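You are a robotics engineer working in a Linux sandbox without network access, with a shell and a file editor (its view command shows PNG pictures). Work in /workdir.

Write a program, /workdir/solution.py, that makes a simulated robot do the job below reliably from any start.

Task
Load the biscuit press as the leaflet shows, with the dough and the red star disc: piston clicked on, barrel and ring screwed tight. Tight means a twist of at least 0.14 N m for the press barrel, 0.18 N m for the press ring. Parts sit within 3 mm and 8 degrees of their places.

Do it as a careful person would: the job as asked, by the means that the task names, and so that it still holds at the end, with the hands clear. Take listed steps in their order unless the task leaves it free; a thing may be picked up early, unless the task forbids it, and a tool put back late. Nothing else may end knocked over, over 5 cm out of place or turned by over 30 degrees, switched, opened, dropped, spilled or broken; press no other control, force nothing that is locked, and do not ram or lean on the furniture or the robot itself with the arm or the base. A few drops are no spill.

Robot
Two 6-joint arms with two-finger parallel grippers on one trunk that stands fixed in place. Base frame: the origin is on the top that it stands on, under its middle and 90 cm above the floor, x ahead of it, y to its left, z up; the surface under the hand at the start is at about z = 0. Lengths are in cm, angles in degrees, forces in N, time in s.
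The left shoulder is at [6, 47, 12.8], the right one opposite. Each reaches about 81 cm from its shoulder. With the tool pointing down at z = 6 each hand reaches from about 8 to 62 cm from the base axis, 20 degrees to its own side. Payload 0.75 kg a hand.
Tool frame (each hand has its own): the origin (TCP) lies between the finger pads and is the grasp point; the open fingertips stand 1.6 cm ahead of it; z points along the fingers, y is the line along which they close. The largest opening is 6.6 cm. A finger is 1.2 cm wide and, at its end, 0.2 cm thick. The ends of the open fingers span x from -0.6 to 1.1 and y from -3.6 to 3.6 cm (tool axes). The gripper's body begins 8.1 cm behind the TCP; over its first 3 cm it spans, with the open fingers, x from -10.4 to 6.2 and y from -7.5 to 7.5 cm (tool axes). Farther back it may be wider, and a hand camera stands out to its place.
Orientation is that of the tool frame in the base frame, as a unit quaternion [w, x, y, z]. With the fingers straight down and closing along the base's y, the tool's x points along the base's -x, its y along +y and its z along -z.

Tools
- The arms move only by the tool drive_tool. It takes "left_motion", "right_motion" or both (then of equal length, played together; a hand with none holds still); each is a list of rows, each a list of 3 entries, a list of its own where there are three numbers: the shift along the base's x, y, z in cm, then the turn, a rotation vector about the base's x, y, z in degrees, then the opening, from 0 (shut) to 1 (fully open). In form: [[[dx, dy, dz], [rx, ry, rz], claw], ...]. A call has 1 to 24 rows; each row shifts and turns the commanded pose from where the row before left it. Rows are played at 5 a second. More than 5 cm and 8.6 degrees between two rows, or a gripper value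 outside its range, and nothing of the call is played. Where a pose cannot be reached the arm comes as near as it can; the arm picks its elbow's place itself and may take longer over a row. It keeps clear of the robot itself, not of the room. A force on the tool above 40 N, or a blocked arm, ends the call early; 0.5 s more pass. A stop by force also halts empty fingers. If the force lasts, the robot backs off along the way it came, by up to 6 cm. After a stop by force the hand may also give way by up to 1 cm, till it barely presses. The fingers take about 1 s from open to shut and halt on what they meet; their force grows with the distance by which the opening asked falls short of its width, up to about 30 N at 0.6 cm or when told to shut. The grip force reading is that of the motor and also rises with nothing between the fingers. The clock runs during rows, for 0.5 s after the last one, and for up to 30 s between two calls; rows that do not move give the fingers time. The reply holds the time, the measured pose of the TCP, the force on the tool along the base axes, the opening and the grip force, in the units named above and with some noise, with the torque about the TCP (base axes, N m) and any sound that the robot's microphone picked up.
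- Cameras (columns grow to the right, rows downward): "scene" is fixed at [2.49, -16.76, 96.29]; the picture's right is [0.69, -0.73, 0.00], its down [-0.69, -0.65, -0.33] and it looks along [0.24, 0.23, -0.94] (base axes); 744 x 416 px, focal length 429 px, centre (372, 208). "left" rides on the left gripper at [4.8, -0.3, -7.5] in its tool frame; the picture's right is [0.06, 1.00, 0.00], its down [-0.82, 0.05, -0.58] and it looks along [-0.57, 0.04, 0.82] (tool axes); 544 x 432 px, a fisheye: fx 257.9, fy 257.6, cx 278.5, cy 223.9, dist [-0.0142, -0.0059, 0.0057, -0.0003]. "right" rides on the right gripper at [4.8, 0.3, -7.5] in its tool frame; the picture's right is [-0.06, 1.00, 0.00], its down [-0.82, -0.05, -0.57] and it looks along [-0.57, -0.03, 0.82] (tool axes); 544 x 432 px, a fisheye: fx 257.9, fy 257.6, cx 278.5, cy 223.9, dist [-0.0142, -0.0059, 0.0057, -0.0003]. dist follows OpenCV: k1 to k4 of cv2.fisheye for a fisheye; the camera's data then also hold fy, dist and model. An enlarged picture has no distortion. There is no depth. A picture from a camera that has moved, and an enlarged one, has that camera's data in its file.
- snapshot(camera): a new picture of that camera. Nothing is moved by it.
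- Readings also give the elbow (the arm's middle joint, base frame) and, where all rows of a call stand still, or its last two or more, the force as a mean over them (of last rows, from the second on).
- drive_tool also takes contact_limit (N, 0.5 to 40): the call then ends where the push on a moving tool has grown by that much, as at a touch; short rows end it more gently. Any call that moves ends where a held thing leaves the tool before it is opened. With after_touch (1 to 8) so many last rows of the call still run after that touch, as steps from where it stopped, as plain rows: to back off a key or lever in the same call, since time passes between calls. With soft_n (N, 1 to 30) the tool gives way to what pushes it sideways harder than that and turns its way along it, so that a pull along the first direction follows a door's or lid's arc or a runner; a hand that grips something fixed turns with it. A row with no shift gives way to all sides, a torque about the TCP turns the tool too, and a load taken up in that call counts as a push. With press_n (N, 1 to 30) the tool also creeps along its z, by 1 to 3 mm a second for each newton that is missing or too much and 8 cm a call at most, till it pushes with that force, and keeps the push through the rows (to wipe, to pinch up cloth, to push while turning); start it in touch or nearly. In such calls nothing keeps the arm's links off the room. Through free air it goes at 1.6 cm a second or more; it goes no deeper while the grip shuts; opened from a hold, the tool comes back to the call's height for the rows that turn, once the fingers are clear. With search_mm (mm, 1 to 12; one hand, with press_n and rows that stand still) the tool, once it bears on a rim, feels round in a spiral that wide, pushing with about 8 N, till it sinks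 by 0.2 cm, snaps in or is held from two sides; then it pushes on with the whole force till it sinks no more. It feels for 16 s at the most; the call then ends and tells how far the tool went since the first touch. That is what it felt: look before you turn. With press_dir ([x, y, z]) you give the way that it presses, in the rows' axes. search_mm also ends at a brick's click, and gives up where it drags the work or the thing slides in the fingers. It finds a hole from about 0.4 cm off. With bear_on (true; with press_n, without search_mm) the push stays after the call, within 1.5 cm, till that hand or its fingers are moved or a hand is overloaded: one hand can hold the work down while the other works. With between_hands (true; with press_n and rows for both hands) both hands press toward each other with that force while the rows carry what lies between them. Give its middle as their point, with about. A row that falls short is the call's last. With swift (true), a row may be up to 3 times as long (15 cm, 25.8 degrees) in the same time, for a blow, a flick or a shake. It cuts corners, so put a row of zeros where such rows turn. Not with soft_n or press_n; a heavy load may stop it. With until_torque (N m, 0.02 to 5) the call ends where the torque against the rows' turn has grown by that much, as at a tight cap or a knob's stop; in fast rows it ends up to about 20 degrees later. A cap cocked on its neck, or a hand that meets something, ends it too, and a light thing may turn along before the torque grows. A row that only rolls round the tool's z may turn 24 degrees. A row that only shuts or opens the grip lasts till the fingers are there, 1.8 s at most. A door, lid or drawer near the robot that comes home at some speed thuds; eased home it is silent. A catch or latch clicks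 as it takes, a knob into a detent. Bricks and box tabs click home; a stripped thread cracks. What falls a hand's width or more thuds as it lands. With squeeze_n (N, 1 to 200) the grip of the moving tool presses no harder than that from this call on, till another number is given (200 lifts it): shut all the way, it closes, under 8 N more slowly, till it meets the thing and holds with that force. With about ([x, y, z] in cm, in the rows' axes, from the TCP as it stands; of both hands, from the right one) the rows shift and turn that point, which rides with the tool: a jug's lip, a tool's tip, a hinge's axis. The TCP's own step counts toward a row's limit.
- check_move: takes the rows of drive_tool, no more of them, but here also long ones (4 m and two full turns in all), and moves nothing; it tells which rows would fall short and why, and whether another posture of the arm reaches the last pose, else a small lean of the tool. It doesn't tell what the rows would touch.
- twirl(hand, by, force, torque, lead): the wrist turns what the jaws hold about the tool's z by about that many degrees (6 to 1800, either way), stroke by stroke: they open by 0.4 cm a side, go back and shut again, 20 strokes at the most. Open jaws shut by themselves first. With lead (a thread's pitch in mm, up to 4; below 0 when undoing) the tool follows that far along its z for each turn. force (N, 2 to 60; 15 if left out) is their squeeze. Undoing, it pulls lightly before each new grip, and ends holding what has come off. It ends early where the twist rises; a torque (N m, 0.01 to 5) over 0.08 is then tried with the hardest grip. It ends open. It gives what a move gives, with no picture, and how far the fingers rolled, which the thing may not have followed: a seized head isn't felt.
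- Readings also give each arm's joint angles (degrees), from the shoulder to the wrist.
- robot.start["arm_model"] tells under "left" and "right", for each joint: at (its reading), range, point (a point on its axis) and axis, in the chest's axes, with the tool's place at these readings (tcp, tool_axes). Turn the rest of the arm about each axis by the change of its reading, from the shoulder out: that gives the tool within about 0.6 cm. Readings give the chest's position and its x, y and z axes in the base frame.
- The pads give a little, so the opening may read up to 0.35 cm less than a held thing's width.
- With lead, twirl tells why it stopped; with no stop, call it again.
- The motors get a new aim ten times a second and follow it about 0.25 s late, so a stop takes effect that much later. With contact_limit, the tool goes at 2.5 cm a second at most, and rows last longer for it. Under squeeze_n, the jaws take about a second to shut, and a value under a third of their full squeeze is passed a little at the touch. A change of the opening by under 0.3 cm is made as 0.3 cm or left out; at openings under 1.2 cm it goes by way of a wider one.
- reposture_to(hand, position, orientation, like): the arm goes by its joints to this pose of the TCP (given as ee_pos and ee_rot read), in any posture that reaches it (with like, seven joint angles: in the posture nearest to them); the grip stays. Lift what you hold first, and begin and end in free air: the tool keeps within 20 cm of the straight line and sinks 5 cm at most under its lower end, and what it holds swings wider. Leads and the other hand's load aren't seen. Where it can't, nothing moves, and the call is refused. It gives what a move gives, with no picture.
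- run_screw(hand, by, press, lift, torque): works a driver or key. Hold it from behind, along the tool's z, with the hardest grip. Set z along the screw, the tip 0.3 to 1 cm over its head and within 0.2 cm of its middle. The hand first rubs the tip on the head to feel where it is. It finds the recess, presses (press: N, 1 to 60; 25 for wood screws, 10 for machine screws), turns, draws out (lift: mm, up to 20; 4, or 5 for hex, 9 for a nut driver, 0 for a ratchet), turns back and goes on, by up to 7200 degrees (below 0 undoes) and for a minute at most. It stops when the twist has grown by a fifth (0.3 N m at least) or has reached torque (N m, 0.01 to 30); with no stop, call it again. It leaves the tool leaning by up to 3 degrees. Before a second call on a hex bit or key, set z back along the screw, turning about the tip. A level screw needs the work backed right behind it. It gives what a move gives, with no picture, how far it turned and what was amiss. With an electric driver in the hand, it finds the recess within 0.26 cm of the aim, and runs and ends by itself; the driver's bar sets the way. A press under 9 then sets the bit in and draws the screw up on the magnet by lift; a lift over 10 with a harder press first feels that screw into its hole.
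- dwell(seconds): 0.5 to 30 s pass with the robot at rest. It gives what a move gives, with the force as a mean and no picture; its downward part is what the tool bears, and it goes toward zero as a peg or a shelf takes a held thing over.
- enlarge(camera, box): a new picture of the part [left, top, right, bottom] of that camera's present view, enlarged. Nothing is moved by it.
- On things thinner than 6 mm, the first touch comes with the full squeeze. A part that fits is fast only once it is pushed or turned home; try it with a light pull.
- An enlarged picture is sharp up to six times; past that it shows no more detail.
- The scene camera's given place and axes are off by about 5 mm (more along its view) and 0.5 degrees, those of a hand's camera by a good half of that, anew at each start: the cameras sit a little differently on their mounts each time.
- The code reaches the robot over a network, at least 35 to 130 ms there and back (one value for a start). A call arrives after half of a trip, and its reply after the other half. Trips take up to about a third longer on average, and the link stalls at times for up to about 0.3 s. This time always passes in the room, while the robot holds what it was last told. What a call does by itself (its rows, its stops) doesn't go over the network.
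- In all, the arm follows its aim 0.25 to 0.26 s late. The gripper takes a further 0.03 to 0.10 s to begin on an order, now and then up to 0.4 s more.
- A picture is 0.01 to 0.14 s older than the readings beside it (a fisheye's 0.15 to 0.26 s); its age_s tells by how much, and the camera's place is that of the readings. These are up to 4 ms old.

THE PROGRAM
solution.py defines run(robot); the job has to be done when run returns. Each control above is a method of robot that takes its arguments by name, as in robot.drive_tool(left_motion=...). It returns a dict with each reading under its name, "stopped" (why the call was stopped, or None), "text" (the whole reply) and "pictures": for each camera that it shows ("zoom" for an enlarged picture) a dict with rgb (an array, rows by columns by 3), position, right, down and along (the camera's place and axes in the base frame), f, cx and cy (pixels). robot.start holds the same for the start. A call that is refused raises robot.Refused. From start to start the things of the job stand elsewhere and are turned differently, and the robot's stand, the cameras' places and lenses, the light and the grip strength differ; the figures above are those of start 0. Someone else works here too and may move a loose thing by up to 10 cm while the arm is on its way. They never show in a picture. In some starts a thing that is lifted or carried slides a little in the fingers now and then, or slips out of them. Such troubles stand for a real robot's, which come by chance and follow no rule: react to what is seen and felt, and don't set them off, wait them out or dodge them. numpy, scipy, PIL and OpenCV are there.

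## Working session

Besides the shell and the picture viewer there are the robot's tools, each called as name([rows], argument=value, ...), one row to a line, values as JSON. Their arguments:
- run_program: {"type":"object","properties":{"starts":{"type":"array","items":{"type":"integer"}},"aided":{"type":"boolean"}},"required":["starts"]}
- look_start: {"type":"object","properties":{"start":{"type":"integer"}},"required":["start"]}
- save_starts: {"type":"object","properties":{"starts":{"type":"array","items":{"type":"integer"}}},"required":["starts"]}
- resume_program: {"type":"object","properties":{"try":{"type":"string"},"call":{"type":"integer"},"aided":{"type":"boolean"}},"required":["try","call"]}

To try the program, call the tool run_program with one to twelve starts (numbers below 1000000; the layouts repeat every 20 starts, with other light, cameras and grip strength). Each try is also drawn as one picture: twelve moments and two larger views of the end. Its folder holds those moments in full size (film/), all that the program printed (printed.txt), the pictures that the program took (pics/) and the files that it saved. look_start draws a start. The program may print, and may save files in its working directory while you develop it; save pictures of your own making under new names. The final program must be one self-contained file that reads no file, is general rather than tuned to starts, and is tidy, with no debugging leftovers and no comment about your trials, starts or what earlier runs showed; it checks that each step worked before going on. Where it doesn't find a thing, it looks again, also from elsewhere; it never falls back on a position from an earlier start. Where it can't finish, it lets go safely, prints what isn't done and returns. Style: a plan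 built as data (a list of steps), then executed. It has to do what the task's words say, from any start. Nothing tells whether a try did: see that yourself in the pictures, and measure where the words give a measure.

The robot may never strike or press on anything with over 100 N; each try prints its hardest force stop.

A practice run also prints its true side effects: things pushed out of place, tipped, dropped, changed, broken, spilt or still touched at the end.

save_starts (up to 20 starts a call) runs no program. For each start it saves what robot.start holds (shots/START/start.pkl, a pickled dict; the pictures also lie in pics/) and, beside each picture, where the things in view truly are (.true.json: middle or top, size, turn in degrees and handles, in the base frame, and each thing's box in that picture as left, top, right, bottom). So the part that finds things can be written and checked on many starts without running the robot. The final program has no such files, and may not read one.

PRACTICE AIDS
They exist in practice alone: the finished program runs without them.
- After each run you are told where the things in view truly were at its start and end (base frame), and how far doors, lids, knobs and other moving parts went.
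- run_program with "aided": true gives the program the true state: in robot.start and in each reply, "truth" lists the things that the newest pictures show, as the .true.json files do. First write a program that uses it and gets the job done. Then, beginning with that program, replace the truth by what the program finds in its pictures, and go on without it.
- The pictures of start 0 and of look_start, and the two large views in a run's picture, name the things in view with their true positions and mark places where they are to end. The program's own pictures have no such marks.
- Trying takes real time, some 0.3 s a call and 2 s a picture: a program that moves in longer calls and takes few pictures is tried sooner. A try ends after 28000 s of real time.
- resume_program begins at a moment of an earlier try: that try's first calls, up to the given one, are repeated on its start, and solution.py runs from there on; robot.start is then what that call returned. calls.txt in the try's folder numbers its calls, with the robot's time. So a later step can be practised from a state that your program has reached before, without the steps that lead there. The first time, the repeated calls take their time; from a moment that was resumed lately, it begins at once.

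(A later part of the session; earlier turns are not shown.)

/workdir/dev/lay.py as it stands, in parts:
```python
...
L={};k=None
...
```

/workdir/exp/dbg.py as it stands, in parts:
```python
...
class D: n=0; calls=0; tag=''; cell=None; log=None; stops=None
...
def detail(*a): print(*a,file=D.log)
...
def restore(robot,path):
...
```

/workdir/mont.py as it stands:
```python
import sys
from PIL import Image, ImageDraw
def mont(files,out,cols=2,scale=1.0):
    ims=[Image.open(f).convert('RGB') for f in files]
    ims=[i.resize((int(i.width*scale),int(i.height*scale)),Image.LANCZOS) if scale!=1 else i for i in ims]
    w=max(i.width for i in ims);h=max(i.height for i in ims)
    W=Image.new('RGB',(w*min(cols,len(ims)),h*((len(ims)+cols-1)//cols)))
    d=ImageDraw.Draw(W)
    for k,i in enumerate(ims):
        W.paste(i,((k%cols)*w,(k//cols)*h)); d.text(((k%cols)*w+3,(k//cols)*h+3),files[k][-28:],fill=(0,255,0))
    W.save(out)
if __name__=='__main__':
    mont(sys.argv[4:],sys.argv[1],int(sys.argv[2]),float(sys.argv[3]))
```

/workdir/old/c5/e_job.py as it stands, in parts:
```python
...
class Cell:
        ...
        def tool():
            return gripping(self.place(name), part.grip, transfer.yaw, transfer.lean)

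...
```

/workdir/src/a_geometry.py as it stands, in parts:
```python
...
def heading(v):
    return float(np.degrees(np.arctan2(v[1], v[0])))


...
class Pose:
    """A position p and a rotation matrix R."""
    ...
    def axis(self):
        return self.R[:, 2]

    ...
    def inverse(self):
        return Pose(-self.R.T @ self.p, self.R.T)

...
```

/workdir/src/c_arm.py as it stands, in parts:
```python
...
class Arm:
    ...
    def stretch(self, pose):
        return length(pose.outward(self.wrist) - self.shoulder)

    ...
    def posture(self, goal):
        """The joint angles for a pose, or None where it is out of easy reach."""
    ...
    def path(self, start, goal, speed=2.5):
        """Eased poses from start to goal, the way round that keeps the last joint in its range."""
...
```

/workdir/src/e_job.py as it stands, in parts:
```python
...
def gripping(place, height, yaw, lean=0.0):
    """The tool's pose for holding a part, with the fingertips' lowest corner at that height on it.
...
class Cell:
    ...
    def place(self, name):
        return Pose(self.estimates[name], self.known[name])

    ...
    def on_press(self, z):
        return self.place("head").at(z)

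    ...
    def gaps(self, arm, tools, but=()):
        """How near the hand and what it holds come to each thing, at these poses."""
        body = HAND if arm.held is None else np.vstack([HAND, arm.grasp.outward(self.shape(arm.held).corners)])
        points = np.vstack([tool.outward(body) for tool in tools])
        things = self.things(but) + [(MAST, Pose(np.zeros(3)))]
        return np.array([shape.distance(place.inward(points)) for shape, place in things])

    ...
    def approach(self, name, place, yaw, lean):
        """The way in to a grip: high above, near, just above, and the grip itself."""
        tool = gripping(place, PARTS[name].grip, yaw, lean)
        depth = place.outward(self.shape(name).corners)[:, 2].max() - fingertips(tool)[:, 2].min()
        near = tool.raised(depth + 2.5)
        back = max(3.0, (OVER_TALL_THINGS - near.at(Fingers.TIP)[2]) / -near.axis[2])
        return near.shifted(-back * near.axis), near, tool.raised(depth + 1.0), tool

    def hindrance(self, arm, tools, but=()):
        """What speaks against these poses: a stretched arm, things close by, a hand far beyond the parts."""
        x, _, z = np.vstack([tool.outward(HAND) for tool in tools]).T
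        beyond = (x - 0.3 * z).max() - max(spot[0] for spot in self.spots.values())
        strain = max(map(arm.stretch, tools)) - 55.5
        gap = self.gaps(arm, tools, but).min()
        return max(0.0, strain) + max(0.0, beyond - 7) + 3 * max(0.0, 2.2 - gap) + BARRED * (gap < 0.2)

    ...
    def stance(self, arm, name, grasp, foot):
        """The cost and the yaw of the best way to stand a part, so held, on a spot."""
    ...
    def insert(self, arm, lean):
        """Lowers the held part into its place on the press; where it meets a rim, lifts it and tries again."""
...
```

```bash
cd /workdir && cat > dr.sh <<'E'
#!/bin/bash
for d in /workdir/runs/$1*; do echo "== $(basename $d)"; grep -E "^DROP|^TROUBLE|   find|withdraw|set_down|^DONE|^GAVE" $d/detail.txt | grep -v "on purpose\|barrel: err.*dough: err\|  File" | sed 's/TROUBLE put_on/  T/; s/stopped in row.*left the tool.*call/LEFT call/' | cut -c1-${2:-130}; done
E
chmod +x dr.sh; ./dr.sh 037
```

```text
== 037_start1030
  T piston the piston is not where it was call 38
   find piston: err 0.6 at [31.0, 18.5, 1.3] tilt 0
DROP piston from [30.7, 17.6, 14.4] to ([31.2, 18.2, 1.3], 0) press [18.6, -0.8]
   find piston: err 0.7 at [31.2, 18.2, 1.3] tilt 0
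DROP barrel from [24.5, 4.2, 14.4] to ([28.7, -1.4, 2.5], 90) press [18.4, -1.3]
   find barrel: err 0.6 at [28.7, -1.4, 2.5] tilt 90
  T barrel no way to take the barrel and bring it to its place call 227
  T barrel no way to take the barrel and bring it to its place call 228
  T barrel no way to take the barrel and bring it to its place call 229
  T barrel no way to take the barrel and bring it to its place call 230
  T barrel no way to take the barrel and bring it to its place call 231
  T barrel no way to take the barrel and bring it to its place call 232
  T barrel no way to take the barrel and bring it to its place call 233
GAVE UP
== 037_start1042
DROP piston from [20.1, 7.2, 13.5] to ([20.0, 10.0, 1.3], 0) press [18.5, -4.8]
   find piston: err 0.4 at [20.0, 10.0, 1.3] tilt 0
DROP barrel from [24.7, 2.7, 12.8] to ([24.8, 3.4, 6.0], 0) press [18.0, -5.3]
   find barrel: err 0.3 at [24.8, 3.4, 6.0] tilt 0
DROP dough from [24.5, -21.8, 9.5] to ([24.8, -25.1, 4.3], 0) press [17.9, -5.2]
   find dough: err 0.2 at [24.8, -25.1, 4.3] tilt 0
DROP disc from [16.1, -23.0, 13.2] to ([16.2, -23.0, 1.9], 0) press [17.9, -5.3]
   find disc: err 0.2 at [16.2, -23.0, 1.9] tilt 0
DROP disc from [17.6, -11.8, 20.5] to ([19.0, -21.2, 1.4], 167) press [17.9, -5.3]
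   find disc: err 54.4 at [19.0, -21.2, 1.4] tilt 167
  T disc the disc is not where it was call 630
   find disc: err 0.3 at [19.0, -21.2, 1.4] tilt 167
  T disc the disc does not sit right call 732
   find disc: NOT FOUND at [17.9, -5.3, 18.5] tilt 180
DROP ring from [17.6, 4.2, 20.5] to ([14.3, 5.6, 1.8], 162) press [17.9, -5.2]
   find ring: NOT FOUND at [14.3, 5.6, 1.8] tilt 162
  T ring the ring is not to be seen call 948
   find ring: NOT FOUND at [14.3, 5.6, 1.8] tilt 162
  T ring the ring is not to be seen call 1049
== 037_start1044
DROP piston from [19.4, 5.8, 10.6] to ([15.1, 10.8, 1.8], 31) press [24.1, -2.8]
   find piston: err 0.9 at [15.1, 10.8, 1.8] tilt 31
DROP barrel from [27.7, 5.1, 12.5] to ([27.2, 6.8, 6.0], 0) press [23.0, -3.5]
   find barrel: err 0.3 at [27.2, 6.8, 6.0] tilt 0
DROP dough from [27.9, -8.4, 21.2] to ([30.1, -5.1, 2.0], 90) press [23.3, -3.2]
   find dough: err 0.4 at [30.1, -5.1, 2.0] tilt 90
      567 set_down.descend r n1 t673 [ 23.84 -18.67  10.59] lean [-35.16 -32.39] roll 128 N 1.0 T 0.07 w 3.38 g 5 foot [ 24.45 -18
      568 set_down.descend r n2 t674 [ 23.7  -18.47  10.09] lean [-34.71 -32.45] roll 130 N 1.3 T -0.11 w 3.38 g 5 foot [ 24.25 -1
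      569 set_down.descend r n2 t675 [ 23.65 -18.28   9.79] lean [-34.49 -32.67] roll 133 N 2.4 T -0.11 w 3.38 g 6 foot [ 24.18 -1
      570 set_down.descend r n2 t676 [ 23.83 -18.48   9.37] lean [-34.71 -32.38] roll 134 N 2.1 T -0.07 w 3.38 g 6 foot [ 24.38 -1
      571 set_down.descend r n2 t677 [ 23.82 -18.62   8.93] lean [-34.73 -32.31] roll 138 N 2.1 T -0.11 w 3.38 g 5 foot [ 24.34 -1
      572 set_down.descend r n1 t678 [ 23.75 -18.47   8.65] lean [-34.88 -32.27] roll 140 N 2.4 T -0.11 w 3.38 g 5 foot [ 24.3  -1
      573 set_down.descend r n1 t678 [ 23.75 -18.35   8.6 ] lean [-34.73 -33.05] roll 142 N 3.5 T -0.10 w 3.38 g 6 foot [ 24.35 -1
      574 set_down.descend r n1 t679 [ 23.76 -18.46   8.48] lean [-34.95 -32.63] roll 142 N 1.7 T 0.02 w 3.41 g 6 foot [ 24.37 -17
      575 set_down.descend r n1 t680 [ 23.81 -18.42   8.31] lean [-34.75 -32.66] roll 142 N 4.1 T -0.15 w 3.38 g 6 foot [ 24.41 -1
   set_down -> ok
DROP disc from [19.8, -9.9, 20.4] to ([20.2, -19.4, 0.9], 0) press [23.3, -3.3]
   find disc: err 0.2 at [20.2, -19.4, 0.9] tilt 0
  T disc the fingers met something at the disc call 708
DROP disc from [20.7, -19.0, 14.0] to ([20.4, -19.2, 0.9], 0) press [23.4, -3.3]
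   find disc: err 0.2 at [20.4, -19.2, 0.9] tilt 0
DROP ring from [19.8, 26.3, 9.4] to ([19.4, 26.5, 1.3], 0) press [23.5, -3.2]
   find ring: err 0.6 at [19.4, 26.5, 1.3] tilt 0
DROP ring from [20.2, 19.1, 14.4] to ([15.5, 21.6, 1.3], 0) press [23.5, -3.2]
   find ring: err 0.6 at [15.5, 21.6, 1.3] tilt 0
DONE 1288.8 1131
== 037_start1045
  T piston the piston is not held as it should be call 49
   find piston: err 1.1 at [21.5, 16.1, 1.3] tilt 0
  T piston the piston is not where it was call 74
   find piston: err 0.9 at [27.8, 20.3, 1.3] tilt 0
DROP piston from [26.9, 19.7, 14.2] to ([27.8, 19.9, 1.3], 0) press [17.7, 1.2]
   find piston: err 0.8 at [27.8, 19.9, 1.3] tilt 0
DROP barrel from [22.2, 5.2, 12.8] to ([34.9, 6.8, 2.5], 90) press [17.6, 1.3]
   find barrel: err 0.6 at [34.9, 6.8, 2.5] tilt 90
  T barrel no way to take the barrel and bring it to its place call 266
  T barrel no way to take the barrel and bring it to its place call 267
  T barrel no way to take the barrel and bring it to its place call 268
  T barrel no way to take the barrel and bring it to its place call 269
  T barrel no way to take the barrel and bring it to its place call 270
  T barrel no way to take the barrel and bring it to its place call 271
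  T barrel no way to take the barrel and bring it to its place call 272
GAVE UP
== 037_start1046
  T piston the piston is not where it was call 35
   find piston: err 0.2 at [20.4, 9.3, 1.3] tilt 0
DROP piston from [20.3, 6.3, 8.8] to ([20.6, 6.8, 1.7], 12) press [19.2, -4.6]
   find piston: err 0.3 at [20.6, 6.8, 1.7] tilt 12
DROP barrel from [23.1, -1.1, 12.2] to ([39.4, 2.6, 2.5], 90) press [19.5, -4.0]
   find barrel: err 0.1 at [39.4, 2.6, 2.5] tilt 90
      282 set_down.descend l n1 t308 [30.19 15.18 14.11] lean [-18.11  44.14] roll 106 N 1.9 T 0.08 w 4.90 g 25 foot [30.37 14.43 
      283 set_down.descend l n2 t310 [30.54 14.94 13.86] lean [-18.6   44.38] roll 113 N 3.3 T -0.13 w 4.90 g 24 foot [31.   14.15
      284 set_down.descend l n2 t311 [30.71 14.78 13.65] lean [-18.71  44.45] roll 115 N 3.1 T -0.13 w 4.90 g 25 foot [31.12 13.92
      285 set_down.descend l n2 t312 [30.63 14.82 13.54] lean [-18.9   44.61] roll 118 N 1.2 T -0.08 w 4.90 g 25 foot [31.11 13.9 
      286 set_down.descend l n2 t312 [30.29 14.81 13.09] lean [-18.11  44.58] roll 117 N 1.3 T 0.06 w 4.90 g 25 foot [30.51 13.91 
      287 set_down.descend l n2 t313 [30.38 14.76 12.76] lean [-18.24  44.62] roll 120 N 1.2 T 0.05 w 4.90 g 25 foot [30.74 13.89 
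      288 set_down.descend l n2 t315 [30.42 14.79 12.47] lean [-18.3   44.64] roll 122 N 1.6 T -0.12 w 4.90 g 24 foot [30.78 13.91
      289 set_down.descend l n1 t315 [30.42 14.92 12.1 ] lean [-18.49  44.39] roll 124 N 0.8 T -0.05 w 4.90 g 25 foot [30.79 14.1 
      290 set_down.descend l n1 t316 [30.62 14.88 11.86] lean [-18.81  44.36] roll 126 N 2.4 T -0.05 w 4.90 g 25 foot [30.98 14.02
      291 set_down.descend l n1 t317 [30.54 14.86 11.87] lean [-18.61  44.59] roll 127 N 3.2 T -0.10 w 4.90 g 25 foot [31.   13.98
      292 set_down.descend l n1 t318 [30.52 14.84 11.85] lean [-18.49  44.63] roll 127 N 1.9 T -0.08 w 4.87 g 24 foot [31.   13.98
      293 set_down.descend l n1 t319 [30.53 14.89 11.87] lean [-18.5   44.48] roll 126 N 0.2 T -0.16 w 4.90 g 25 foot [30.94 14.06
      294 set_down.descend l n1 t319 [30.58 14.89 11.86] lean [-18.88  44.36] roll 126 N 3.1 T -0.25 w 4.87 g 25 foot [30.98 14.03
      295 set_down.descend l n1 t320 [30.48 14.87 11.87] lean [-18.38  44.51] roll 126 N 1.8 T -0.16 w 4.90 g 24 foot [30.9  14.04
      296 set_down.descend l n1 t321 [30.55 14.92 11.86] lean [-18.43  44.48] roll 126 N 5.0 T -0.36 w 4.87 g 26 foot [30.92 14.08
      297 set_down.descend l n1 t322 [30.57 14.89 11.85] lean [-18.94  44.45] roll 127 N 4.0 T -0.31 w 4.87 g 25 foot [30.98 14.  
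      298 set_down.descend l n1 t323 [30.48 14.88 11.87] lean [-18.57  44.41] roll 126 N 3.6 T -0.21 w 4.87 g 24 foot [30.89 14.06
      299 set_down.descend l n1 t323 [30.49 14.88 11.86] lean [-18.51  44.39] roll 126 N 6.1 T -0.39 w 4.87 g 24 foot [30.89 14.08
      300 set_down.descend l n1 t324 [30.5  14.86 11.85] lean [-18.57  44.44] roll 126 N 5.6 T -0.20 w 4.87 g 25 foot [30.89 14.02
      301 set_down.descend l n1 t325 [30.52 14.84 11.84] lean [-18.47  44.6 ] roll 126 N 7.8 T -0.40 w 4.87 g 25 foot [30.89 13.95
   set_down -> ok
DROP dough from [25.4, -8.8, 22.2] to ([26.5, -11.9, 3.9], 0) press [19.2, -3.6]
   find dough: err 0.1 at [26.5, -11.9, 3.9] tilt 0
DROP disc from [21.4, -21.8, 15.9] to ([21.2, -21.8, 1.9], 0) press [19.1, -3.5]
   find disc: err 0.1 at [21.2, -21.8, 1.9] tilt 0
DROP disc from [20.2, -7.3, 21.5] to ([18.9, -12.2, 0.5], 0) press [19.1, -3.5]
   find disc: err 0.0 at [18.9, -12.2, 0.5] tilt 0
DROP ring from [22.2, 20.4, 15.5] to ([22.1, 20.3, 1.3], 0) press [19.1, -3.5]
   find ring: err 0.2 at [22.1, 20.3, 1.3] tilt 0
DROP ring from [20.6, 5.4, 21.0] to ([21.3, 12.3, 1.3], 0) press [19.1, -3.5]
   find ring: err 0.3 at [21.3, 12.3, 1.3] tilt 0
DONE 1237.2 1123
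== 037_start1048
  T piston the piston is not where it was call 36
   find piston: err 1.0 at [31.6, 10.2, 1.3] tilt 0
DROP piston from [30.7, 9.6, 11.2] to ([31.7, 9.9, 1.3], 0) press [23.8, -9.8]
   find piston: err 0.9 at [31.7, 9.9, 1.3] tilt 0
DROP barrel from [35.2, 7.7, 9.2] to ([38.6, 13.2, 6.4], 0) press [24.0, -10.1]
   find barrel: err 0.5 at [38.6, 13.2, 6.4] tilt 0
DROP dough from [31.4, -16.8, 18.4] to ([33.8, -16.2, 2.7], 102) press [24.0, -9.4]
   find dough: err 0.0 at [33.8, -16.2, 2.7] tilt 102
      553 set_down.descend r n2 t618 [ 33.82 -24.43  10.21] lean [-44.45 -19.15] roll 133 N 2.1 T -0.11 w 3.34 g 5 foot [ 34.41 -2
      554 set_down.descend r n1 t618 [ 33.74 -24.59   9.74] lean [-44.18 -18.58] roll 133 N 1.1 T 0.10 w 3.34 g 6 foot [ 34.22 -24
      555 set_down.descend r n2 t619 [ 33.88 -24.29   9.44] lean [-43.94 -19.37] roll 137 N 2.5 T -0.09 w 3.34 g 6 foot [ 34.36 -2
      556 set_down.descend r n2 t620 [ 33.84 -24.5    9.07] lean [-44.34 -19.07] roll 139 N 2.1 T -0.10 w 3.34 g 6 foot [ 34.38 -2
      557 set_down.descend r n2 t621 [ 33.86 -24.41   8.61] lean [-44.03 -19.19] roll 140 N 1.0 T 0.03 w 3.34 g 5 foot [ 34.36 -24
      558 set_down.descend r n1 t622 [ 33.89 -24.44   8.43] lean [-44.33 -18.86] roll 141 N 3.5 T -0.08 w 3.34 g 6 foot [ 34.42 -2
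      559 set_down.descend r n1 t623 [ 33.87 -24.31   8.39] lean [-44.49 -19.16] roll 142 N 4.6 T -0.03 w 3.35 g 6 foot [ 34.48 -2
      560 set_down.descend r n1 t624 [ 33.9  -24.32   8.36] lean [-44.34 -19.55] roll 144 N 2.4 T -0.04 w 3.35 g 6 foot [ 34.48 -2
      561 set_down.descend r n1 t624 [ 33.79 -24.46   8.19] lean [-44.12 -19.09] roll 143 N 0.2 T 0.01 w 3.37 g 7 foot [ 34.28 -24
   set_down -> ok
DROP disc from [25.4, -13.8, 20.7] to ([26.5, -19.1, 1.7], 9) press [23.9, -9.5]
   find disc: err 0.1 at [26.5, -19.1, 1.7] tilt 9
DROP disc from [26.8, -18.9, 12.2] to ([26.9, -19.1, 1.6], 23) press [23.9, -9.5]
   find disc: err 0.1 at [26.9, -19.1, 1.6] tilt 23
DROP ring from [25.8, 0.8, 19.4] to ([30.1, 3.0, 0.9], 180) press [23.9, -9.4]
   find ring: NOT FOUND at [30.1, 3.0, 0.9] tilt 180
  T ring the ring is not to be seen call 892
   find ring: NOT FOUND at [30.1, 3.0, 0.9] tilt 180
  T ring the ring is not to be seen call 987
```

```bash
cd /workdir; cat > dev/ck.py <<'E'
import sys,pickle,time,numpy as np
sys.path.insert(0,'/workdir'); import solution as S
S.D.log=open('/dev/null','w')
def load(path):
    class Rb: start=None; Refused=Exception
    c=S.restore(Rb,path); c.tried=[]; return c
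E
cat > /tmp/a.py <<'E'
import sys; sys.path.insert(0,'/workdir/dev')
from ck import *
for r in('037_start1030','037_start1045'):
    c=load(f'/workdir/runs/{r}/ck_5_3.pkl'); p=c.place('barrel'); print(r,p.p,p.axis,c.spots['barrel'],c.on_press(0))
    print(c.arms[0].ranges)
    for arm in c.arms:
        for lean in (56,63,70,80,90):
            grasp=S.gripping(S.Pose(np.zeros(3)),10.2,0,lean).inverse()
            st=c.stance(arm,'barrel',grasp,c.spots['barrel'])
            t=c.approach('barrel',p,S.heading(p.axis),lean)
            print(arm.side,lean,'stance %.1f %.0f'%st,'hind %.1f'%c.hindrance(arm,t,['barrel']),'gap',c.gaps(arm,t,['barrel']).round(1),'stretch %.1f %.1f'%(arm.stretch(t[0]),arm.stretch(t[3])),arm.posture(t[3]),t[3].axis.round(2))
E
python3 /tmp/a.py
```

```text
037_start1030 [27.43  4.4   2.46] [ 0.12 -0.99  0.  ] [34.72 22.75  0.3 ] [18.36 -1.3  -0.  ]
[[-175.  175.]
 [-104.   70.]
 [   2.  178.]
 [-175.  175.]
 [-105.  126.]
 [-175.  175.]]
left 56 stance 0.1 -55 hind 132.8 gap [-1.4 26.2  3.7  3.8 18.6] stretch 77.6 70.0 None [-0.07  0.55 -0.83]
left 63 stance 0.1 -55 hind 130.1 gap [-1.5 25.1  4.2  3.6 18.2] stretch 74.5 68.0 None [-0.05  0.45 -0.89]
left 70 stance 0.1 -55 hind 124.3 gap [-0.5 23.9  4.6  3.4 17.7] stretch 71.5 65.8 None [-0.04  0.34 -0.94]
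left 80 stance 0.1 -55 hind 14.1 gap [ 1.4 22.4  5.3  3.1 17.1] stretch 67.2 62.6 None [-0.02  0.17 -0.98]
left 90 stance 0.3 -70 hind 7.4 gap [ 3.5 21.   6.1  2.4 16.6] stretch 62.9 59.2 None [ 0. -0. -1.]
right 56 stance 105.2 68 hind 110.8 gap [-1.4 26.2  3.7  3.8 18.6] stretch 39.5 38.2 [ 49.8   17.95 113.07  47.77  33.86  95.74] [-0.07  0.55 -0.83]
right 63 stance 103.3 68 hind 111.1 gap [-1.5 25.1  4.2  3.6 18.2] stretch 42.2 39.9 [ 52.23  18.74 108.6   32.04  37.28 112.04] [-0.05  0.45 -0.89]
right 70 stance 2.8 83 hind 108.2 gap [-0.5 23.9  4.6  3.4 17.7] stretch 44.8 41.8 [ 54.59  20.26 103.71  19.99  42.82 124.4 ] [-0.04  0.34 -0.94]
right 80 stance 1.2 83 hind 2.3 gap [ 1.4 22.4  5.3  3.1 17.1] stretch 48.5 44.7 [ 57.76  23.64  95.97   8.    52.99 136.34] [-0.02  0.17 -0.98]
right 90 stance 0.4 83 hind 0.0 gap [ 3.5 21.   6.1  2.4 16.6] stretch 52.1 47.6 [ 60.6   28.17  87.66   0.08  64.3  143.57] [ 0. -0. -1.]
037_start1045 [29.    9.34  2.36] [ 0.94 -0.34  0.01] [30.83 26.95  0.29] [17.64  1.28 -0.  ]
[[-175.  175.]
 [-104.   70.]
 [   2.  178.]
 [-175.  175.]
 [-105.  126.]
 [-175.  175.]]
left 56 stance 0.1 -54 hind 32.8 gap [25.4 14.9 19.1 15.2 32.2] stretch 71.2 63.8 None [-0.52  0.19 -0.83]
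left 63 stance 0.1 -54 hind 27.6 gap [25.4 14.6 18.5 15.1 32. ] stretch 68.4 62.0 None [-0.42  0.15 -0.89]
left 70 stance 0.1 -54 hind 23.3 gap [24.5 14.3 17.9 14.1 31. ] stretch 65.7 60.0 None [-0.32  0.11 -0.94]
left 80 stance 0.1 -54 hind 17.6 gap [23.3 13.9 17.2 12.9 29.7] stretch 61.9 57.1 [49.23 49.01 50.45  4.77 88.93 29.16] [-0.16  0.06 -0.99]
left 90 stance 0.3 -69 hind 11.8 gap [22.1 13.7 16.5 11.8 28.4] stretch 58.0 54.1 [51.18 40.94 64.93 -0.17 73.8  31.59] [ 0.01 -0.   -1.  ]
right 56 stance 107.6 71 hind 32.7 gap [25.4 14.9 19.1 15.2 32.2] stretch 71.1 66.3 None [-0.52  0.19 -0.83]
right 63 stance 105.8 71 hind 29.1 gap [25.4 14.6 18.5 15.1 32. ] stretch 70.0 65.6 None [-0.42  0.15 -0.89]
right 70 stance 104.2 71 hind 26.5 gap [24.5 14.3 17.9 14.1 31. ] stretch 69.0 64.9 None [-0.32  0.11 -0.94]
right 80 stance 102.6 71 hind 23.4 gap [23.3 13.9 17.2 12.9 29.7] stretch 67.7 64.0 None [-0.16  0.06 -0.99]
right 90 stance 3.0 86 hind 20.4 gap [22.1 13.7 16.5 11.8 28.4] stretch 66.7 63.2 None [ 0.01 -0.   -1.  ]
```

```bash
cd /workdir && d=runs/037_start1042; grep -nE "^DROP|\] (confirm|sight|check_grip)|candidates" $d/detail.txt | sed -n '/1.4\], 167/,$p' | head -24 | cut -c1-150; d=runs/037_start1048; grep -nE "^DROP|\] (confirm|sight|check_grip)|candidates" $d/detail.txt | sed -n '/0.9\], 180/,$p' | head -8 | cut -c1-150; cat dev/off.py
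```

```text
786:DROP disc from [17.6, -11.8, 20.5] to ([19.0, -21.2, 1.4], 167) press [17.9, -5.3]
812:   candidates ('red', 2.0, 1.0) 223 0.1s [([46.6, 25.0, 1.2], [0.01, -0.01, 1.0]), ([46.9, 25.6, 1.1], [0.01, -0.02, 1.0])]
814:   [67] confirm mid [46.06 25.93  2.09] moved [-0.58  0.94  0.12] tilt [ 21.94 -15.97] match 0.72 seen 1.00
820:   [68] sight mid [46.18 24.56  2.54] moved [ 0.13 -1.37  0.45] tilt [ 21.25 -16.43] match 0.14 seen 1.00
834:   candidates ('red', 2.0, 1.0) 128 0.1s []
836:   candidates ('red', 2.0, 1.0) 172 0.1s []
838:   candidates ('red', 2.0, 1.0) 224 0.2s [([19.4, -19.9, 1.3], [0.01, 0.01, 1.0]), ([19.9, -20.7, 1.3], [0.0, -0.0, 1.0])]
840:   [69] confirm mid [ 19.65 -20.57   2.3 ] moved [ 0.25 -0.7   0.18] tilt [0.72 2.2 ] match 0.76 seen 0.48
841:   [70] confirm mid [ 19.6  -20.76   2.13] moved [-0.31 -0.02  0.06] tilt [0.57 2.33] match 0.76 seen 0.48
843:   candidates ('red', 2.0, 1.0) 263 0.1s []
846:   candidates ('red', 2.0, 1.0) 250 0.1s []
851:   candidates ('red', 2.0, 1.0) 174 0.1s [([50.5, -10.1, 1.1], [-0.03, 0.01, 1.0]), ([50.4, -10.1, 1.2], [-0.03, 0.01, 1.0])]
853:   [71] confirm mid [50.05 -9.9   1.28] moved [-0.38  0.21 -0.66] tilt [0.44 1.41] match 0.42 seen 1.00
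854:   [72] confirm mid [49.91 -9.51  1.3 ] moved [-0.47  0.57 -0.69] tilt [3.27 0.13] match 0.40 seen 1.00
858:   candidates ('red', 2.0, 1.0) 252 0.1s [([46.6, 19.2, 1.2], [0.02, 0.01, 1.0]), ([49.6, -15.1, 1.1], [0.0, 0.01, 1.0])]
860:   [73] confirm mid [46.86 19.24  2.  ] moved [0.29 0.07 0.02] tilt [17.81  8.43] match 0.49 seen 1.00
861:   [74] confirm mid [ 49.95 -14.83   2.03] moved [0.4  0.24 0.11] tilt [-13.5    9.66] match 0.44 seen 0.68
863:   candidates ('red', 2.0, 1.0) 187 0.1s [([46.4, 21.0, 1.2], [0.0, -0.01, 1.0])]
865:   [75] confirm mid [46.64 21.09  2.28] moved [0.19 0.05 0.27] tilt [11.71  8.01] match 0.51 seen 1.00
870:   candidates ('red', 2.0, 1.0) 186 0.1s []
872:   candidates ('red', 2.0, 1.0) 226 0.2s [([49.1, -9.8, 1.1], [0.02, 0.02, 1.0]), ([49.1, -9.8, 1.2], [0.02, 0.02, 1.0])]
874:   [76] confirm mid [ 48.17 -10.05   1.89] moved [-0.95 -0.32 -0.05] tilt [-13.    -6.11] match 0.48 seen 1.00
875:   [77] confirm mid [ 48.12 -10.08   2.01] moved [-0.97 -0.27  0.02] tilt [-12.51  -6.19] match 0.48 seen 1.00
878:   candidates ('red', 2.0, 1.0) 247 0.2s [([19.0, -21.5, 1.0], [-0.0, -0.0, 1.0]), ([18.9, -21.4, 1.0], [-0.0, -0.0, 1.0])]
1025:DROP ring from [25.8, 0.8, 19.4] to ([30.1, 3.0, 0.9], 180) press [23.9, -9.4]
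1054:   candidates ('dark', 2.35, 1.8) 186 0.5s [([30.0, 3.3, 0.1], [-0.0, 0.0, 1.0]), ([25.4, -8.6, 0.4], [0.0, 0.01, 1.0])]
1056:   [89] confirm mid [30.05  2.94  0.48] moved [ 0.05 -0.33 -0.82] tilt [-14.45   8.2 ] match 0.57 seen 1.00
1057:   [90] confirm mid [24.82 -8.06  1.19] moved [-0.59  0.5  -0.42] tilt [-9.57 11.75] match 0.29 seen 0.37
1060:   candidates ('dark', 2.35, 1.8) 185 0.5s [([29.7, 3.2, 0.2], [0.01, -0.01, 1.0]), ([25.1, -8.7, 0.3], [0.0, 0.01, 1.0])]
1062:   [91] confirm mid [30.02  2.96  0.25] moved [ 0.34 -0.27 -1.2 ] tilt [-11.54   4.85] match 0.55 seen 1.00
1063:   [92] confirm mid [25.11 -9.1   1.69] moved [-0.03 -0.42  0.16] tilt [  2.76 -17.14] match 0.36 seen 0.23
1068:   candidates ('dark', 2.35, 1.8) 174 0.5s [([29.8, 2.4, 0.1], [-0.01, 0.01, 1.0]), ([29.8, 2.4, 0.2], [-0.01, 0.01, 1.0])]
"""offline helpers: load src + pictures"""
import json,glob,sys,pickle,time
from PIL import Image
for f in sorted(glob.glob('/workdir/src/[a-e]_*.py')): exec(open(f).read())
np.set_printoptions(precision=2,suppress=True,linewidth=200)
def pic(path):
    d=json.load(open(path[:-4]+'.json')); d['rgb']=np.array(Image.open(path).convert('RGB')); return d
def overlay(camera,shape,pose,blockers=()):
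    im=camera.tones.astype('u1').copy()
    _,px,n,_=shown_edges(camera,shape,pose,blockers,7)
    if len(px):
        o,w=edge_peaks(camera,px,n,4); k=(w*np.exp(-.5*o**2)).max(1)
        for q,kk in zip(px,k): cv2.circle(im,tuple(np.round(q).astype(int)),1,(0,255,0) if kk>.3 else (255,0,255),-1)
    return im
def save(ims,path,cols=3,scale=.75):
    ims=[cv2.resize(i,(int(544*scale),int(544*scale*i.shape[0]/i.shape[1])),interpolation=cv2.INTER_AREA) for i in ims]
    h=max(i.shape[0] for i in ims); ims=[np.pad(i,((0,h-i.shape[0]),(0,0),(0,0))) for i in ims]
    while len(ims)%cols: ims.append(np.zeros_like(ims[0]))
    Image.fromarray(np.vstack([np.hstack(ims[k:k+cols]) for k in range(0,len(ims),cols)])).save(path)
```

```bash
cd /workdir && d=runs/037_start1042; e=runs/037_start1048; grep -nE "\] (confirm|sight|check_grip)" $d/detail.txt | sed -n '/\[78\]/,/\[92\]/p' | cut -c1-130;  python3 mont.py /tmp/m.png 3 0.75 $d/o067_confirm.jpg $d/o069_confirm.jpg $d/o078_*.jpg $d/o08[01]_*.jpg $e/o089_confirm.jpg
```

```text
880:   [78] confirm mid [ 18.86 -21.5    1.17] moved [-0.09 -0.02 -0.65] tilt [ 2.95 -1.41] match 0.78 seen 1.00
885:   [79] sight mid [ 18.9  -21.36   1.04] moved [ 0.02  0.13 -0.24] tilt [10.69  7.08] match 0.81 seen 1.00
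892:   [80] sight mid [ 18.83 -21.38   1.16] moved [-0.07 -0.03  0.12] tilt [11.23  5.62] match 0.64 seen 1.00
906:   [81] check_grip mid [ 18.87 -21.39   2.84] moved [-0.05 -0.02  0.12] tilt [9.88 5.  ] match 0.62 seen 0.91
910:   [82] sight mid [17.99 -5.31  9.32] moved [0.06 0.04 0.03] tilt [0.22 0.12] match 0.73 seen 0.93
916:   [83] check_grip mid [18.54 -3.92 21.55] moved [ 0.01  0.01 -0.01] tilt [-0.09  0.4 ] match 0.61 seen 0.91
917:   [84] sight_top mid [18.01 -5.26 18.  ] moved [-0.   -0.01  0.03] tilt [0.15 0.01] match 0.69 seen 0.72
937:   [85] sight_on_press mid [17.99 -5.52 18.31] moved [-0.02 -0.26  0.1 ] tilt [-4.87 -4.87] match 0.64 seen 1.00
952:   [86] confirm mid [46.34 26.02  2.32] moved [-1.35  0.42  0.44] tilt [ 19.26 -15.89] match 0.69 seen 1.00
953:   [87] confirm mid [46.37 25.98  2.31] moved [-1.44  0.06  0.5 ] tilt [ 19.39 -15.89] match 0.70 seen 1.00
962:   [88] confirm mid [46.83 21.1   2.15] moved [0.35 0.09 0.14] tilt [11.56  8.11] match 0.51 seen 1.00
970:   [89] confirm mid [46.37 27.31  2.31] moved [-0.74  0.33  0.3 ] tilt [ 15.95 -14.74] match 0.42 seen 1.00
971:   [90] confirm mid [46.7  28.61  1.65] moved [-1.06  0.8  -0.25] tilt [ 16.62 -15.68] match 0.42 seen 1.00
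976:   [91] confirm mid [50.08 -9.85  1.37] moved [-0.42  0.2  -0.59] tilt [0.33 1.28] match 0.41 seen 1.00
977:   [92] confirm mid [50.05 -9.42  1.22] moved [-0.45  0.61 -0.73] tilt [ 3.11 -0.19] match 0.41 seen 1.00
```

View /tmp/m.png

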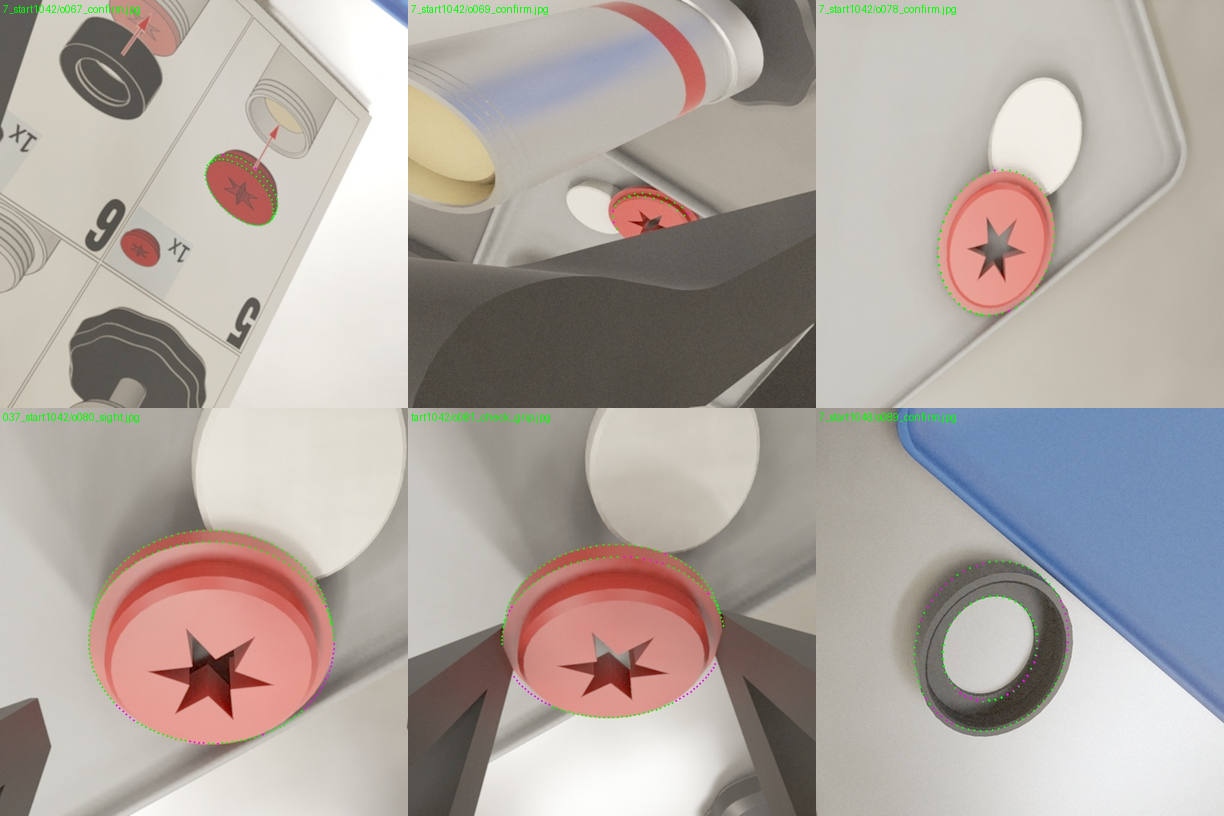

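```bash
cd /workdir && python3 - <<'E'
import glob,re,numpy as np
R=[]
def vec(s): return np.array([float(x) for x in s.replace(',',' ').split()])
for f in sorted(glob.glob('runs/03[5-7]*/detail.txt')):
    t=open(f).read()
    T=[vec(m) for m in re.findall(r'TRUTH +\S* ?\w+ \[([^\]]+)\]',t)]+[vec(m) for m in re.findall(r' at \[([^\]]+)\] tilt',t)]
    first=True
    for l in t.split('\n'):
        if l.startswith('TROUBLE'): first=False
        m=re.search(r'\[(\d+)\] confirm mid \[([^\]]+)\] moved \[([^\]]+)\] tilt \[([^\]]+)\] match (\S+) seen (\S+)',l)
        if m:
            p=vec(m[2]); true=min(np.linalg.norm((p-q)[:2]) for q in T)<2.2
            R.append((f.split('/')[1],m[1],first,true,np.linalg.norm(vec(m[3])),np.linalg.norm(vec(m[3])[:2]),float(m[5]),float(m[6]),np.linalg.norm(vec(m[4])),p))
for first in(True,False):
  A=np.array([r[4:8] for r in R if r[3] and r[2]==first and r[7]>.7 and r[6]>.55]); print('true first' if first else 'true later',len(A),'moved',np.percentile(A[:,0],[50,90,97,100]).round(2),'match',np.percentile(A[:,2],[0,3,10,50]).round(2))
print('true, low');[print(r[0],r[1],r[2],'moved %.2f xy %.2f match %.2f seen %.2f tilt %.0f'%r[4:9],r[9]) for r in R if r[3] and r[7]>.7 and r[6]>.55 and r[6]-.25*r[4]<.55]
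print('false');[print(r[0],r[1],r[2],'moved %.2f xy %.2f match %.2f seen %.2f tilt %.0f'%r[4:9],r[9]) for r in R if not r[3] and r[7]>.7 and r[6]-.15*r[4]>.44]
E
```

```text
true first 185 moved [0.35 0.96 2.47 3.25] match [0.57 0.68 0.72 0.8 ]
true later 62 moved [0.39 0.88 1.11 1.5 ] match [0.56 0.57 0.59 0.76]
true, low
035_start1020 4 True moved 1.86 xy 1.46 match 0.81 seen 1.00 tilt 0 [ 32.64 -17.66   5.63]
035_start1023 4 True moved 1.00 xy 0.79 match 0.76 seen 1.00 tilt 0 [ 28.11 -14.54   5.54]
035_start1025 4 True moved 3.25 xy 2.52 match 0.80 seen 1.00 tilt 0 [ 28.82 -14.34   5.4 ]
035_start1025 5 True moved 2.85 xy 2.15 match 0.80 seen 1.00 tilt 0 [ 28.82 -14.31   5.43]
035_start1029 5 True moved 1.67 xy 1.25 match 0.77 seen 1.00 tilt 0 [ 30.79 -14.77   5.57]
035_start1029 6 True moved 2.45 xy 1.95 match 0.77 seen 1.00 tilt 0 [ 30.79 -14.74   5.59]
035_start1037 5 True moved 1.09 xy 0.47 match 0.80 seen 1.00 tilt 2 [ 34.58 -21.65   6.45]
036_start1032 6 True moved 0.62 xy 0.51 match 0.69 seen 0.84 tilt 4 [21.82 -7.14  6.29]
036_start1033 3 True moved 0.60 xy 0.60 match 0.68 seen 1.00 tilt 2 [28.7  22.01  7.07]
036_start1035 3 True moved 1.54 xy 1.36 match 0.80 seen 1.00 tilt 2 [30.18 -9.32  7.6 ]
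036_start1035 6 True moved 2.49 xy 1.97 match 0.80 seen 1.00 tilt 0 [ 36.81 -22.93   5.51]
036_start1035 7 True moved 2.67 xy 2.16 match 0.80 seen 1.00 tilt 0 [ 36.81 -22.98   5.47]
036_start1035 10 True moved 2.14 xy 1.37 match 0.83 seen 1.00 tilt 3 [37.7  13.    5.32]
036_start1036 5 True moved 2.84 xy 2.79 match 0.77 seen 1.00 tilt 4 [ 30.79 -23.51   6.12]
036_start1036 6 True moved 2.98 xy 2.91 match 0.76 seen 1.00 tilt 4 [ 30.8  -23.5    6.14]
036_start1036 10 True moved 1.01 xy 0.82 match 0.66 seen 1.00 tilt 2 [34.66 14.3   7.53]
036_start1036 13 True moved 0.34 xy 0.30 match 0.60 seen 1.00 tilt 1 [35.43 14.77  7.09]
036_start1039 4 True moved 0.34 xy 0.33 match 0.57 seen 1.00 tilt 2 [33.27 29.93  7.69]
036_start1039 8 True moved 2.21 xy 2.04 match 0.78 seen 1.00 tilt 2 [33.83 29.24  6.45]
036_start1043 4 True moved 1.15 xy 0.93 match 0.80 seen 1.00 tilt 0 [ 27.95 -14.37   5.55]
037_start1042 103 False moved 0.65 xy 0.12 match 0.59 seen 1.00 tilt 18 [14.23  5.49  2.1 ]
037_start1042 104 False moved 0.63 xy 0.13 match 0.59 seen 1.00 tilt 18 [14.22  5.49  2.09]
037_start1042 107 False moved 0.56 xy 0.09 match 0.60 seen 1.00 tilt 18 [14.21  5.48  2.14]
037_start1042 108 False moved 0.55 xy 0.11 match 0.60 seen 1.00 tilt 18 [14.19  5.47  2.14]
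037_start1042 111 False moved 0.87 xy 0.56 match 0.60 seen 1.00 tilt 18 [14.19  5.31  2.16]
037_start1042 112 False moved 0.69 xy 0.46 match 0.61 seen 1.00 tilt 18 [14.21  5.46  2.04]
037_start1042 115 False moved 0.72 xy 0.49 match 0.59 seen 1.00 tilt 18 [14.15  5.34  2.05]
037_start1042 132 False moved 0.68 xy 0.04 match 0.59 seen 1.00 tilt 18 [14.29  5.53  2.09]
037_start1042 133 False moved 0.54 xy 0.16 match 0.56 seen 1.00 tilt 16 [14.53  5.49  0.8 ]
037_start1042 136 False moved 0.51 xy 0.09 match 0.60 seen 1.00 tilt 18 [14.18  5.51  2.1 ]
037_start1042 137 False moved 0.51 xy 0.06 match 0.60 seen 1.00 tilt 18 [14.2   5.51  2.12]
037_start1042 140 False moved 0.73 xy 0.40 match 0.60 seen 1.00 tilt 18 [14.24  5.49  2.09]
037_start1042 141 False moved 0.71 xy 0.43 match 0.61 seen 1.00 tilt 18 [14.24  5.49  2.09]
037_start1042 143 False moved 0.69 xy 0.46 match 0.58 seen 1.00 tilt 18 [14.15  5.39  2.08]
037_start1044 6 True moved 0.54 xy 0.30 match 0.68 seen 1.00 tilt 1 [14.   16.56  0.69]
037_start1044 23 False moved 1.50 xy 0.20 match 0.64 seen 1.00 tilt 2 [16.46 11.31  2.8 ]
037_start1044 27 False moved 0.47 xy 0.33 match 0.62 seen 1.00 tilt 23 [15.97 10.83  1.51]
037_start1045 3 True moved 0.63 xy 0.61 match 0.68 seen 1.00 tilt 3 [30.6  24.97  6.76]
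037_start1048 5 True moved 1.12 xy 1.11 match 0.82 seen 1.00 tilt 2 [ 35.43 -24.15   5.6 ]
037_start1048 89 False moved 0.89 xy 0.33 match 0.57 seen 1.00 tilt 17 [30.05  2.94  0.48]
037_start1048 102 False moved 1.10 xy 1.09 match 0.61 seen 1.00 tilt 1 [30.1   3.12  1.23]
037_start1048 111 False moved 0.93 xy 0.30 match 0.58 seen 1.00 tilt 16 [30.04  2.94  0.49]
037_start1048 121 False moved 0.96 xy 0.95 match 0.56 seen 1.00 tilt 0 [30.15  2.99  1.24]
037_start1048 124 False moved 1.16 xy 1.14 match 0.60 seen 1.00 tilt 1 [30.11  3.13  1.18]
false
035_start1007 8 True moved 0.83 xy 0.50 match 0.72 seen 1.00 tilt 5 [ 26.53 -10.93   6.25]
035_start1027 4 True moved 0.61 xy 0.59 match 0.57 seen 1.00 tilt 14 [48.58 31.44  2.86]
035_start1027 9 True moved 0.82 xy 0.48 match 0.74 seen 1.00 tilt 5 [ 26.47 -10.93   6.29]
035_start1037 10 True moved 1.77 xy 1.11 match 0.82 seen 1.00 tilt 3 [33.49 20.66  8.52]
036_start1036 7 True moved 0.62 xy 0.61 match 0.68 seen 1.00 tilt 1 [22.54 19.17  1.48]
036_start1036 8 True moved 1.22 xy 1.01 match 0.94 seen 1.00 tilt 4 [21.88  9.47  1.78]
037_start1042 67 False moved 1.11 xy 1.10 match 0.72 seen 1.00 tilt 27 [46.06 25.93  2.09]
037_start1042 73 False moved 0.30 xy 0.30 match 0.49 seen 1.00 tilt 20 [46.86 19.24  2.  ]
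037_start1042 75 False moved 0.33 xy 0.20 match 0.51 seen 1.00 tilt 14 [46.64 21.09  2.28]
037_start1042 86 False moved 1.48 xy 1.41 match 0.69 seen 1.00 tilt 25 [46.34 26.02  2.32]
037_start1042 87 False moved 1.53 xy 1.44 match 0.70 seen 1.00 tilt 25 [46.37 25.98  2.31]
037_start1042 88 False moved 0.39 xy 0.36 match 0.51 seen 1.00 tilt 14 [46.83 21.1   2.15]
037_start1044 3 True moved 0.62 xy 0.59 match 0.81 seen 1.00 tilt 4 [24.85 21.36  7.4 ]
```

```bash
cd /workdir && cat dev/lay.py | head -20; python3 - <<'E'
import sys,numpy as np; sys.path.insert(0,'/workdir/dev')
from lay import L
for n in sorted(L):
    T=L[n]; far=max(T[k][0][0] for k in('press piston','press ring','press barrel','biscuit press head','star disc','dough roll') if k in T)
    if 'biscuit press leaflet' not in T: continue
    c,s,y=T['biscuit press leaflet']; a=np.radians(y); R=np.array([[np.cos(a),-np.sin(a)],[np.sin(a),np.cos(a)]])
    P=np.array([[i*s[0]/2,j*s[1]/2] for i in(-1,1) for j in(-1,1)])@R.T+c[:2]; P=P[np.argsort(P[:,0])[:2]]
    print(n,far,s,'front corners',P.round(0).tolist(),'gap %.1f'%(P[:,0].min()-far))
E
```

```text
import re,numpy as np
L={};k=None
for l in open('/workdir/layouts.txt'):
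    if l.startswith('---'): k=int(l.split()[1]); L[k]={}
    else:
        m=re.match(r'\s+(.*?) \[(.*?)\] \[(.*?)\] (\S+)',l); L[k][m[1]]=(np.array(eval(m[2])),np.array(eval(m[3])),float(m[4]))
def gap(p,t):
    c,s,y=t; a=np.radians(y); R=np.array([[np.cos(a),np.sin(a)],[-np.sin(a),np.cos(a)]]); q=np.abs(R@(p-c[:2]))-s[:2]/2
    return np.linalg.norm(np.maximum(q,0))+min(q.max(),0)
if __name__=='__main__':
  for k,T in L.items():
    h=T['biscuit press head'][0][:2]
    st=min(np.linalg.norm(np.r_[h-[6,s*47],20+1.6+20-12.8]) for s in(1,-1))
    print(k,h,'stretch %.1f'%st,'gap blue %.1f grey %.1f leaflet %.1f'%tuple(gap(h,T[n])-4.5 for n in('press parts tray','press disc tray','biscuit press leaflet')),[n for n in T if not any(w in n for w in('press','disc','dough'))])
0 36.1 [42.  19.3 26.5] front corners [[49.0, 32.0], [50.0, -10.0]] gap 12.7
1 28.1 [42.  19.3 26.5] front corners [[40.0, -12.0], [41.0, 30.0]] gap 11.6
2 27.3 [42.  19.3 26.5] front corners [[37.0, 25.0], [44.0, -17.0]] gap 9.8
3 30.8 [42.  19.3 26.5] front corners [[50.0, 32.0], [51.0, -10.0]] gap 19.5
4 25.6 [42.  19.3 26.5] front corners [[34.0, -9.0], [37.0, 32.0]] gap 8.8
5 31.8 [42.  19.3 26.5] front corners [[47.0, -9.0], [48.0, 33.0]] gap 15.5
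6 31.4 [42.  19.3 26.5] front corners [[44.0, -12.0], [44.0, 30.0]] gap 12.3
7 32.5 [42.  19.3 26.5] front corners [[40.0, 35.0], [44.0, -7.0]] gap 8.0
8 38.8 [42.  19.3 26.5] front corners [[53.0, -15.0], [60.0, 26.0]] gap 14.3
9 31.0 [42.  19.3 26.5] front corners [[40.0, -4.0], [44.0, 38.0]] gap 8.9
10 35.0 [42.  19.3 26.5] front corners [[49.0, -8.0], [50.0, 34.0]] gap 13.8
11 21.0 [42.  19.3 26.5] front corners [[30.0, 27.0], [39.0, -14.0]] gap 8.8
12 27.0 [42.  19.3 26.5] front corners [[42.0, -16.0], [46.0, 25.0]] gap 15.4
13 29.7 [42.  19.3 26.5] front corners [[43.0, -10.0], [48.0, 32.0]] gap 12.9
14 27.5 [42.  19.3 26.5] front corners [[37.0, -12.0], [42.0, 30.0]] gap 9.2
15 38.2 [42.  19.3 26.5] front corners [[47.0, 21.0], [53.0, -21.0]] gap 8.5
16 34.8 [42.  19.3 26.5] front corners [[53.0, 22.0], [53.0, -20.0]] gap 17.8
17 36.0 [42.  19.3 26.5] front corners [[52.0, -13.0], [55.0, 29.0]] gap 16.4
18 34.1 [42.  19.3 26.5] front corners [[52.0, 22.0], [53.0, -20.0]] gap 18.1
19 33.5 [42.  19.3 26.5] front corners [[43.0, 36.0], [53.0, -5.0]] gap 9.5
```

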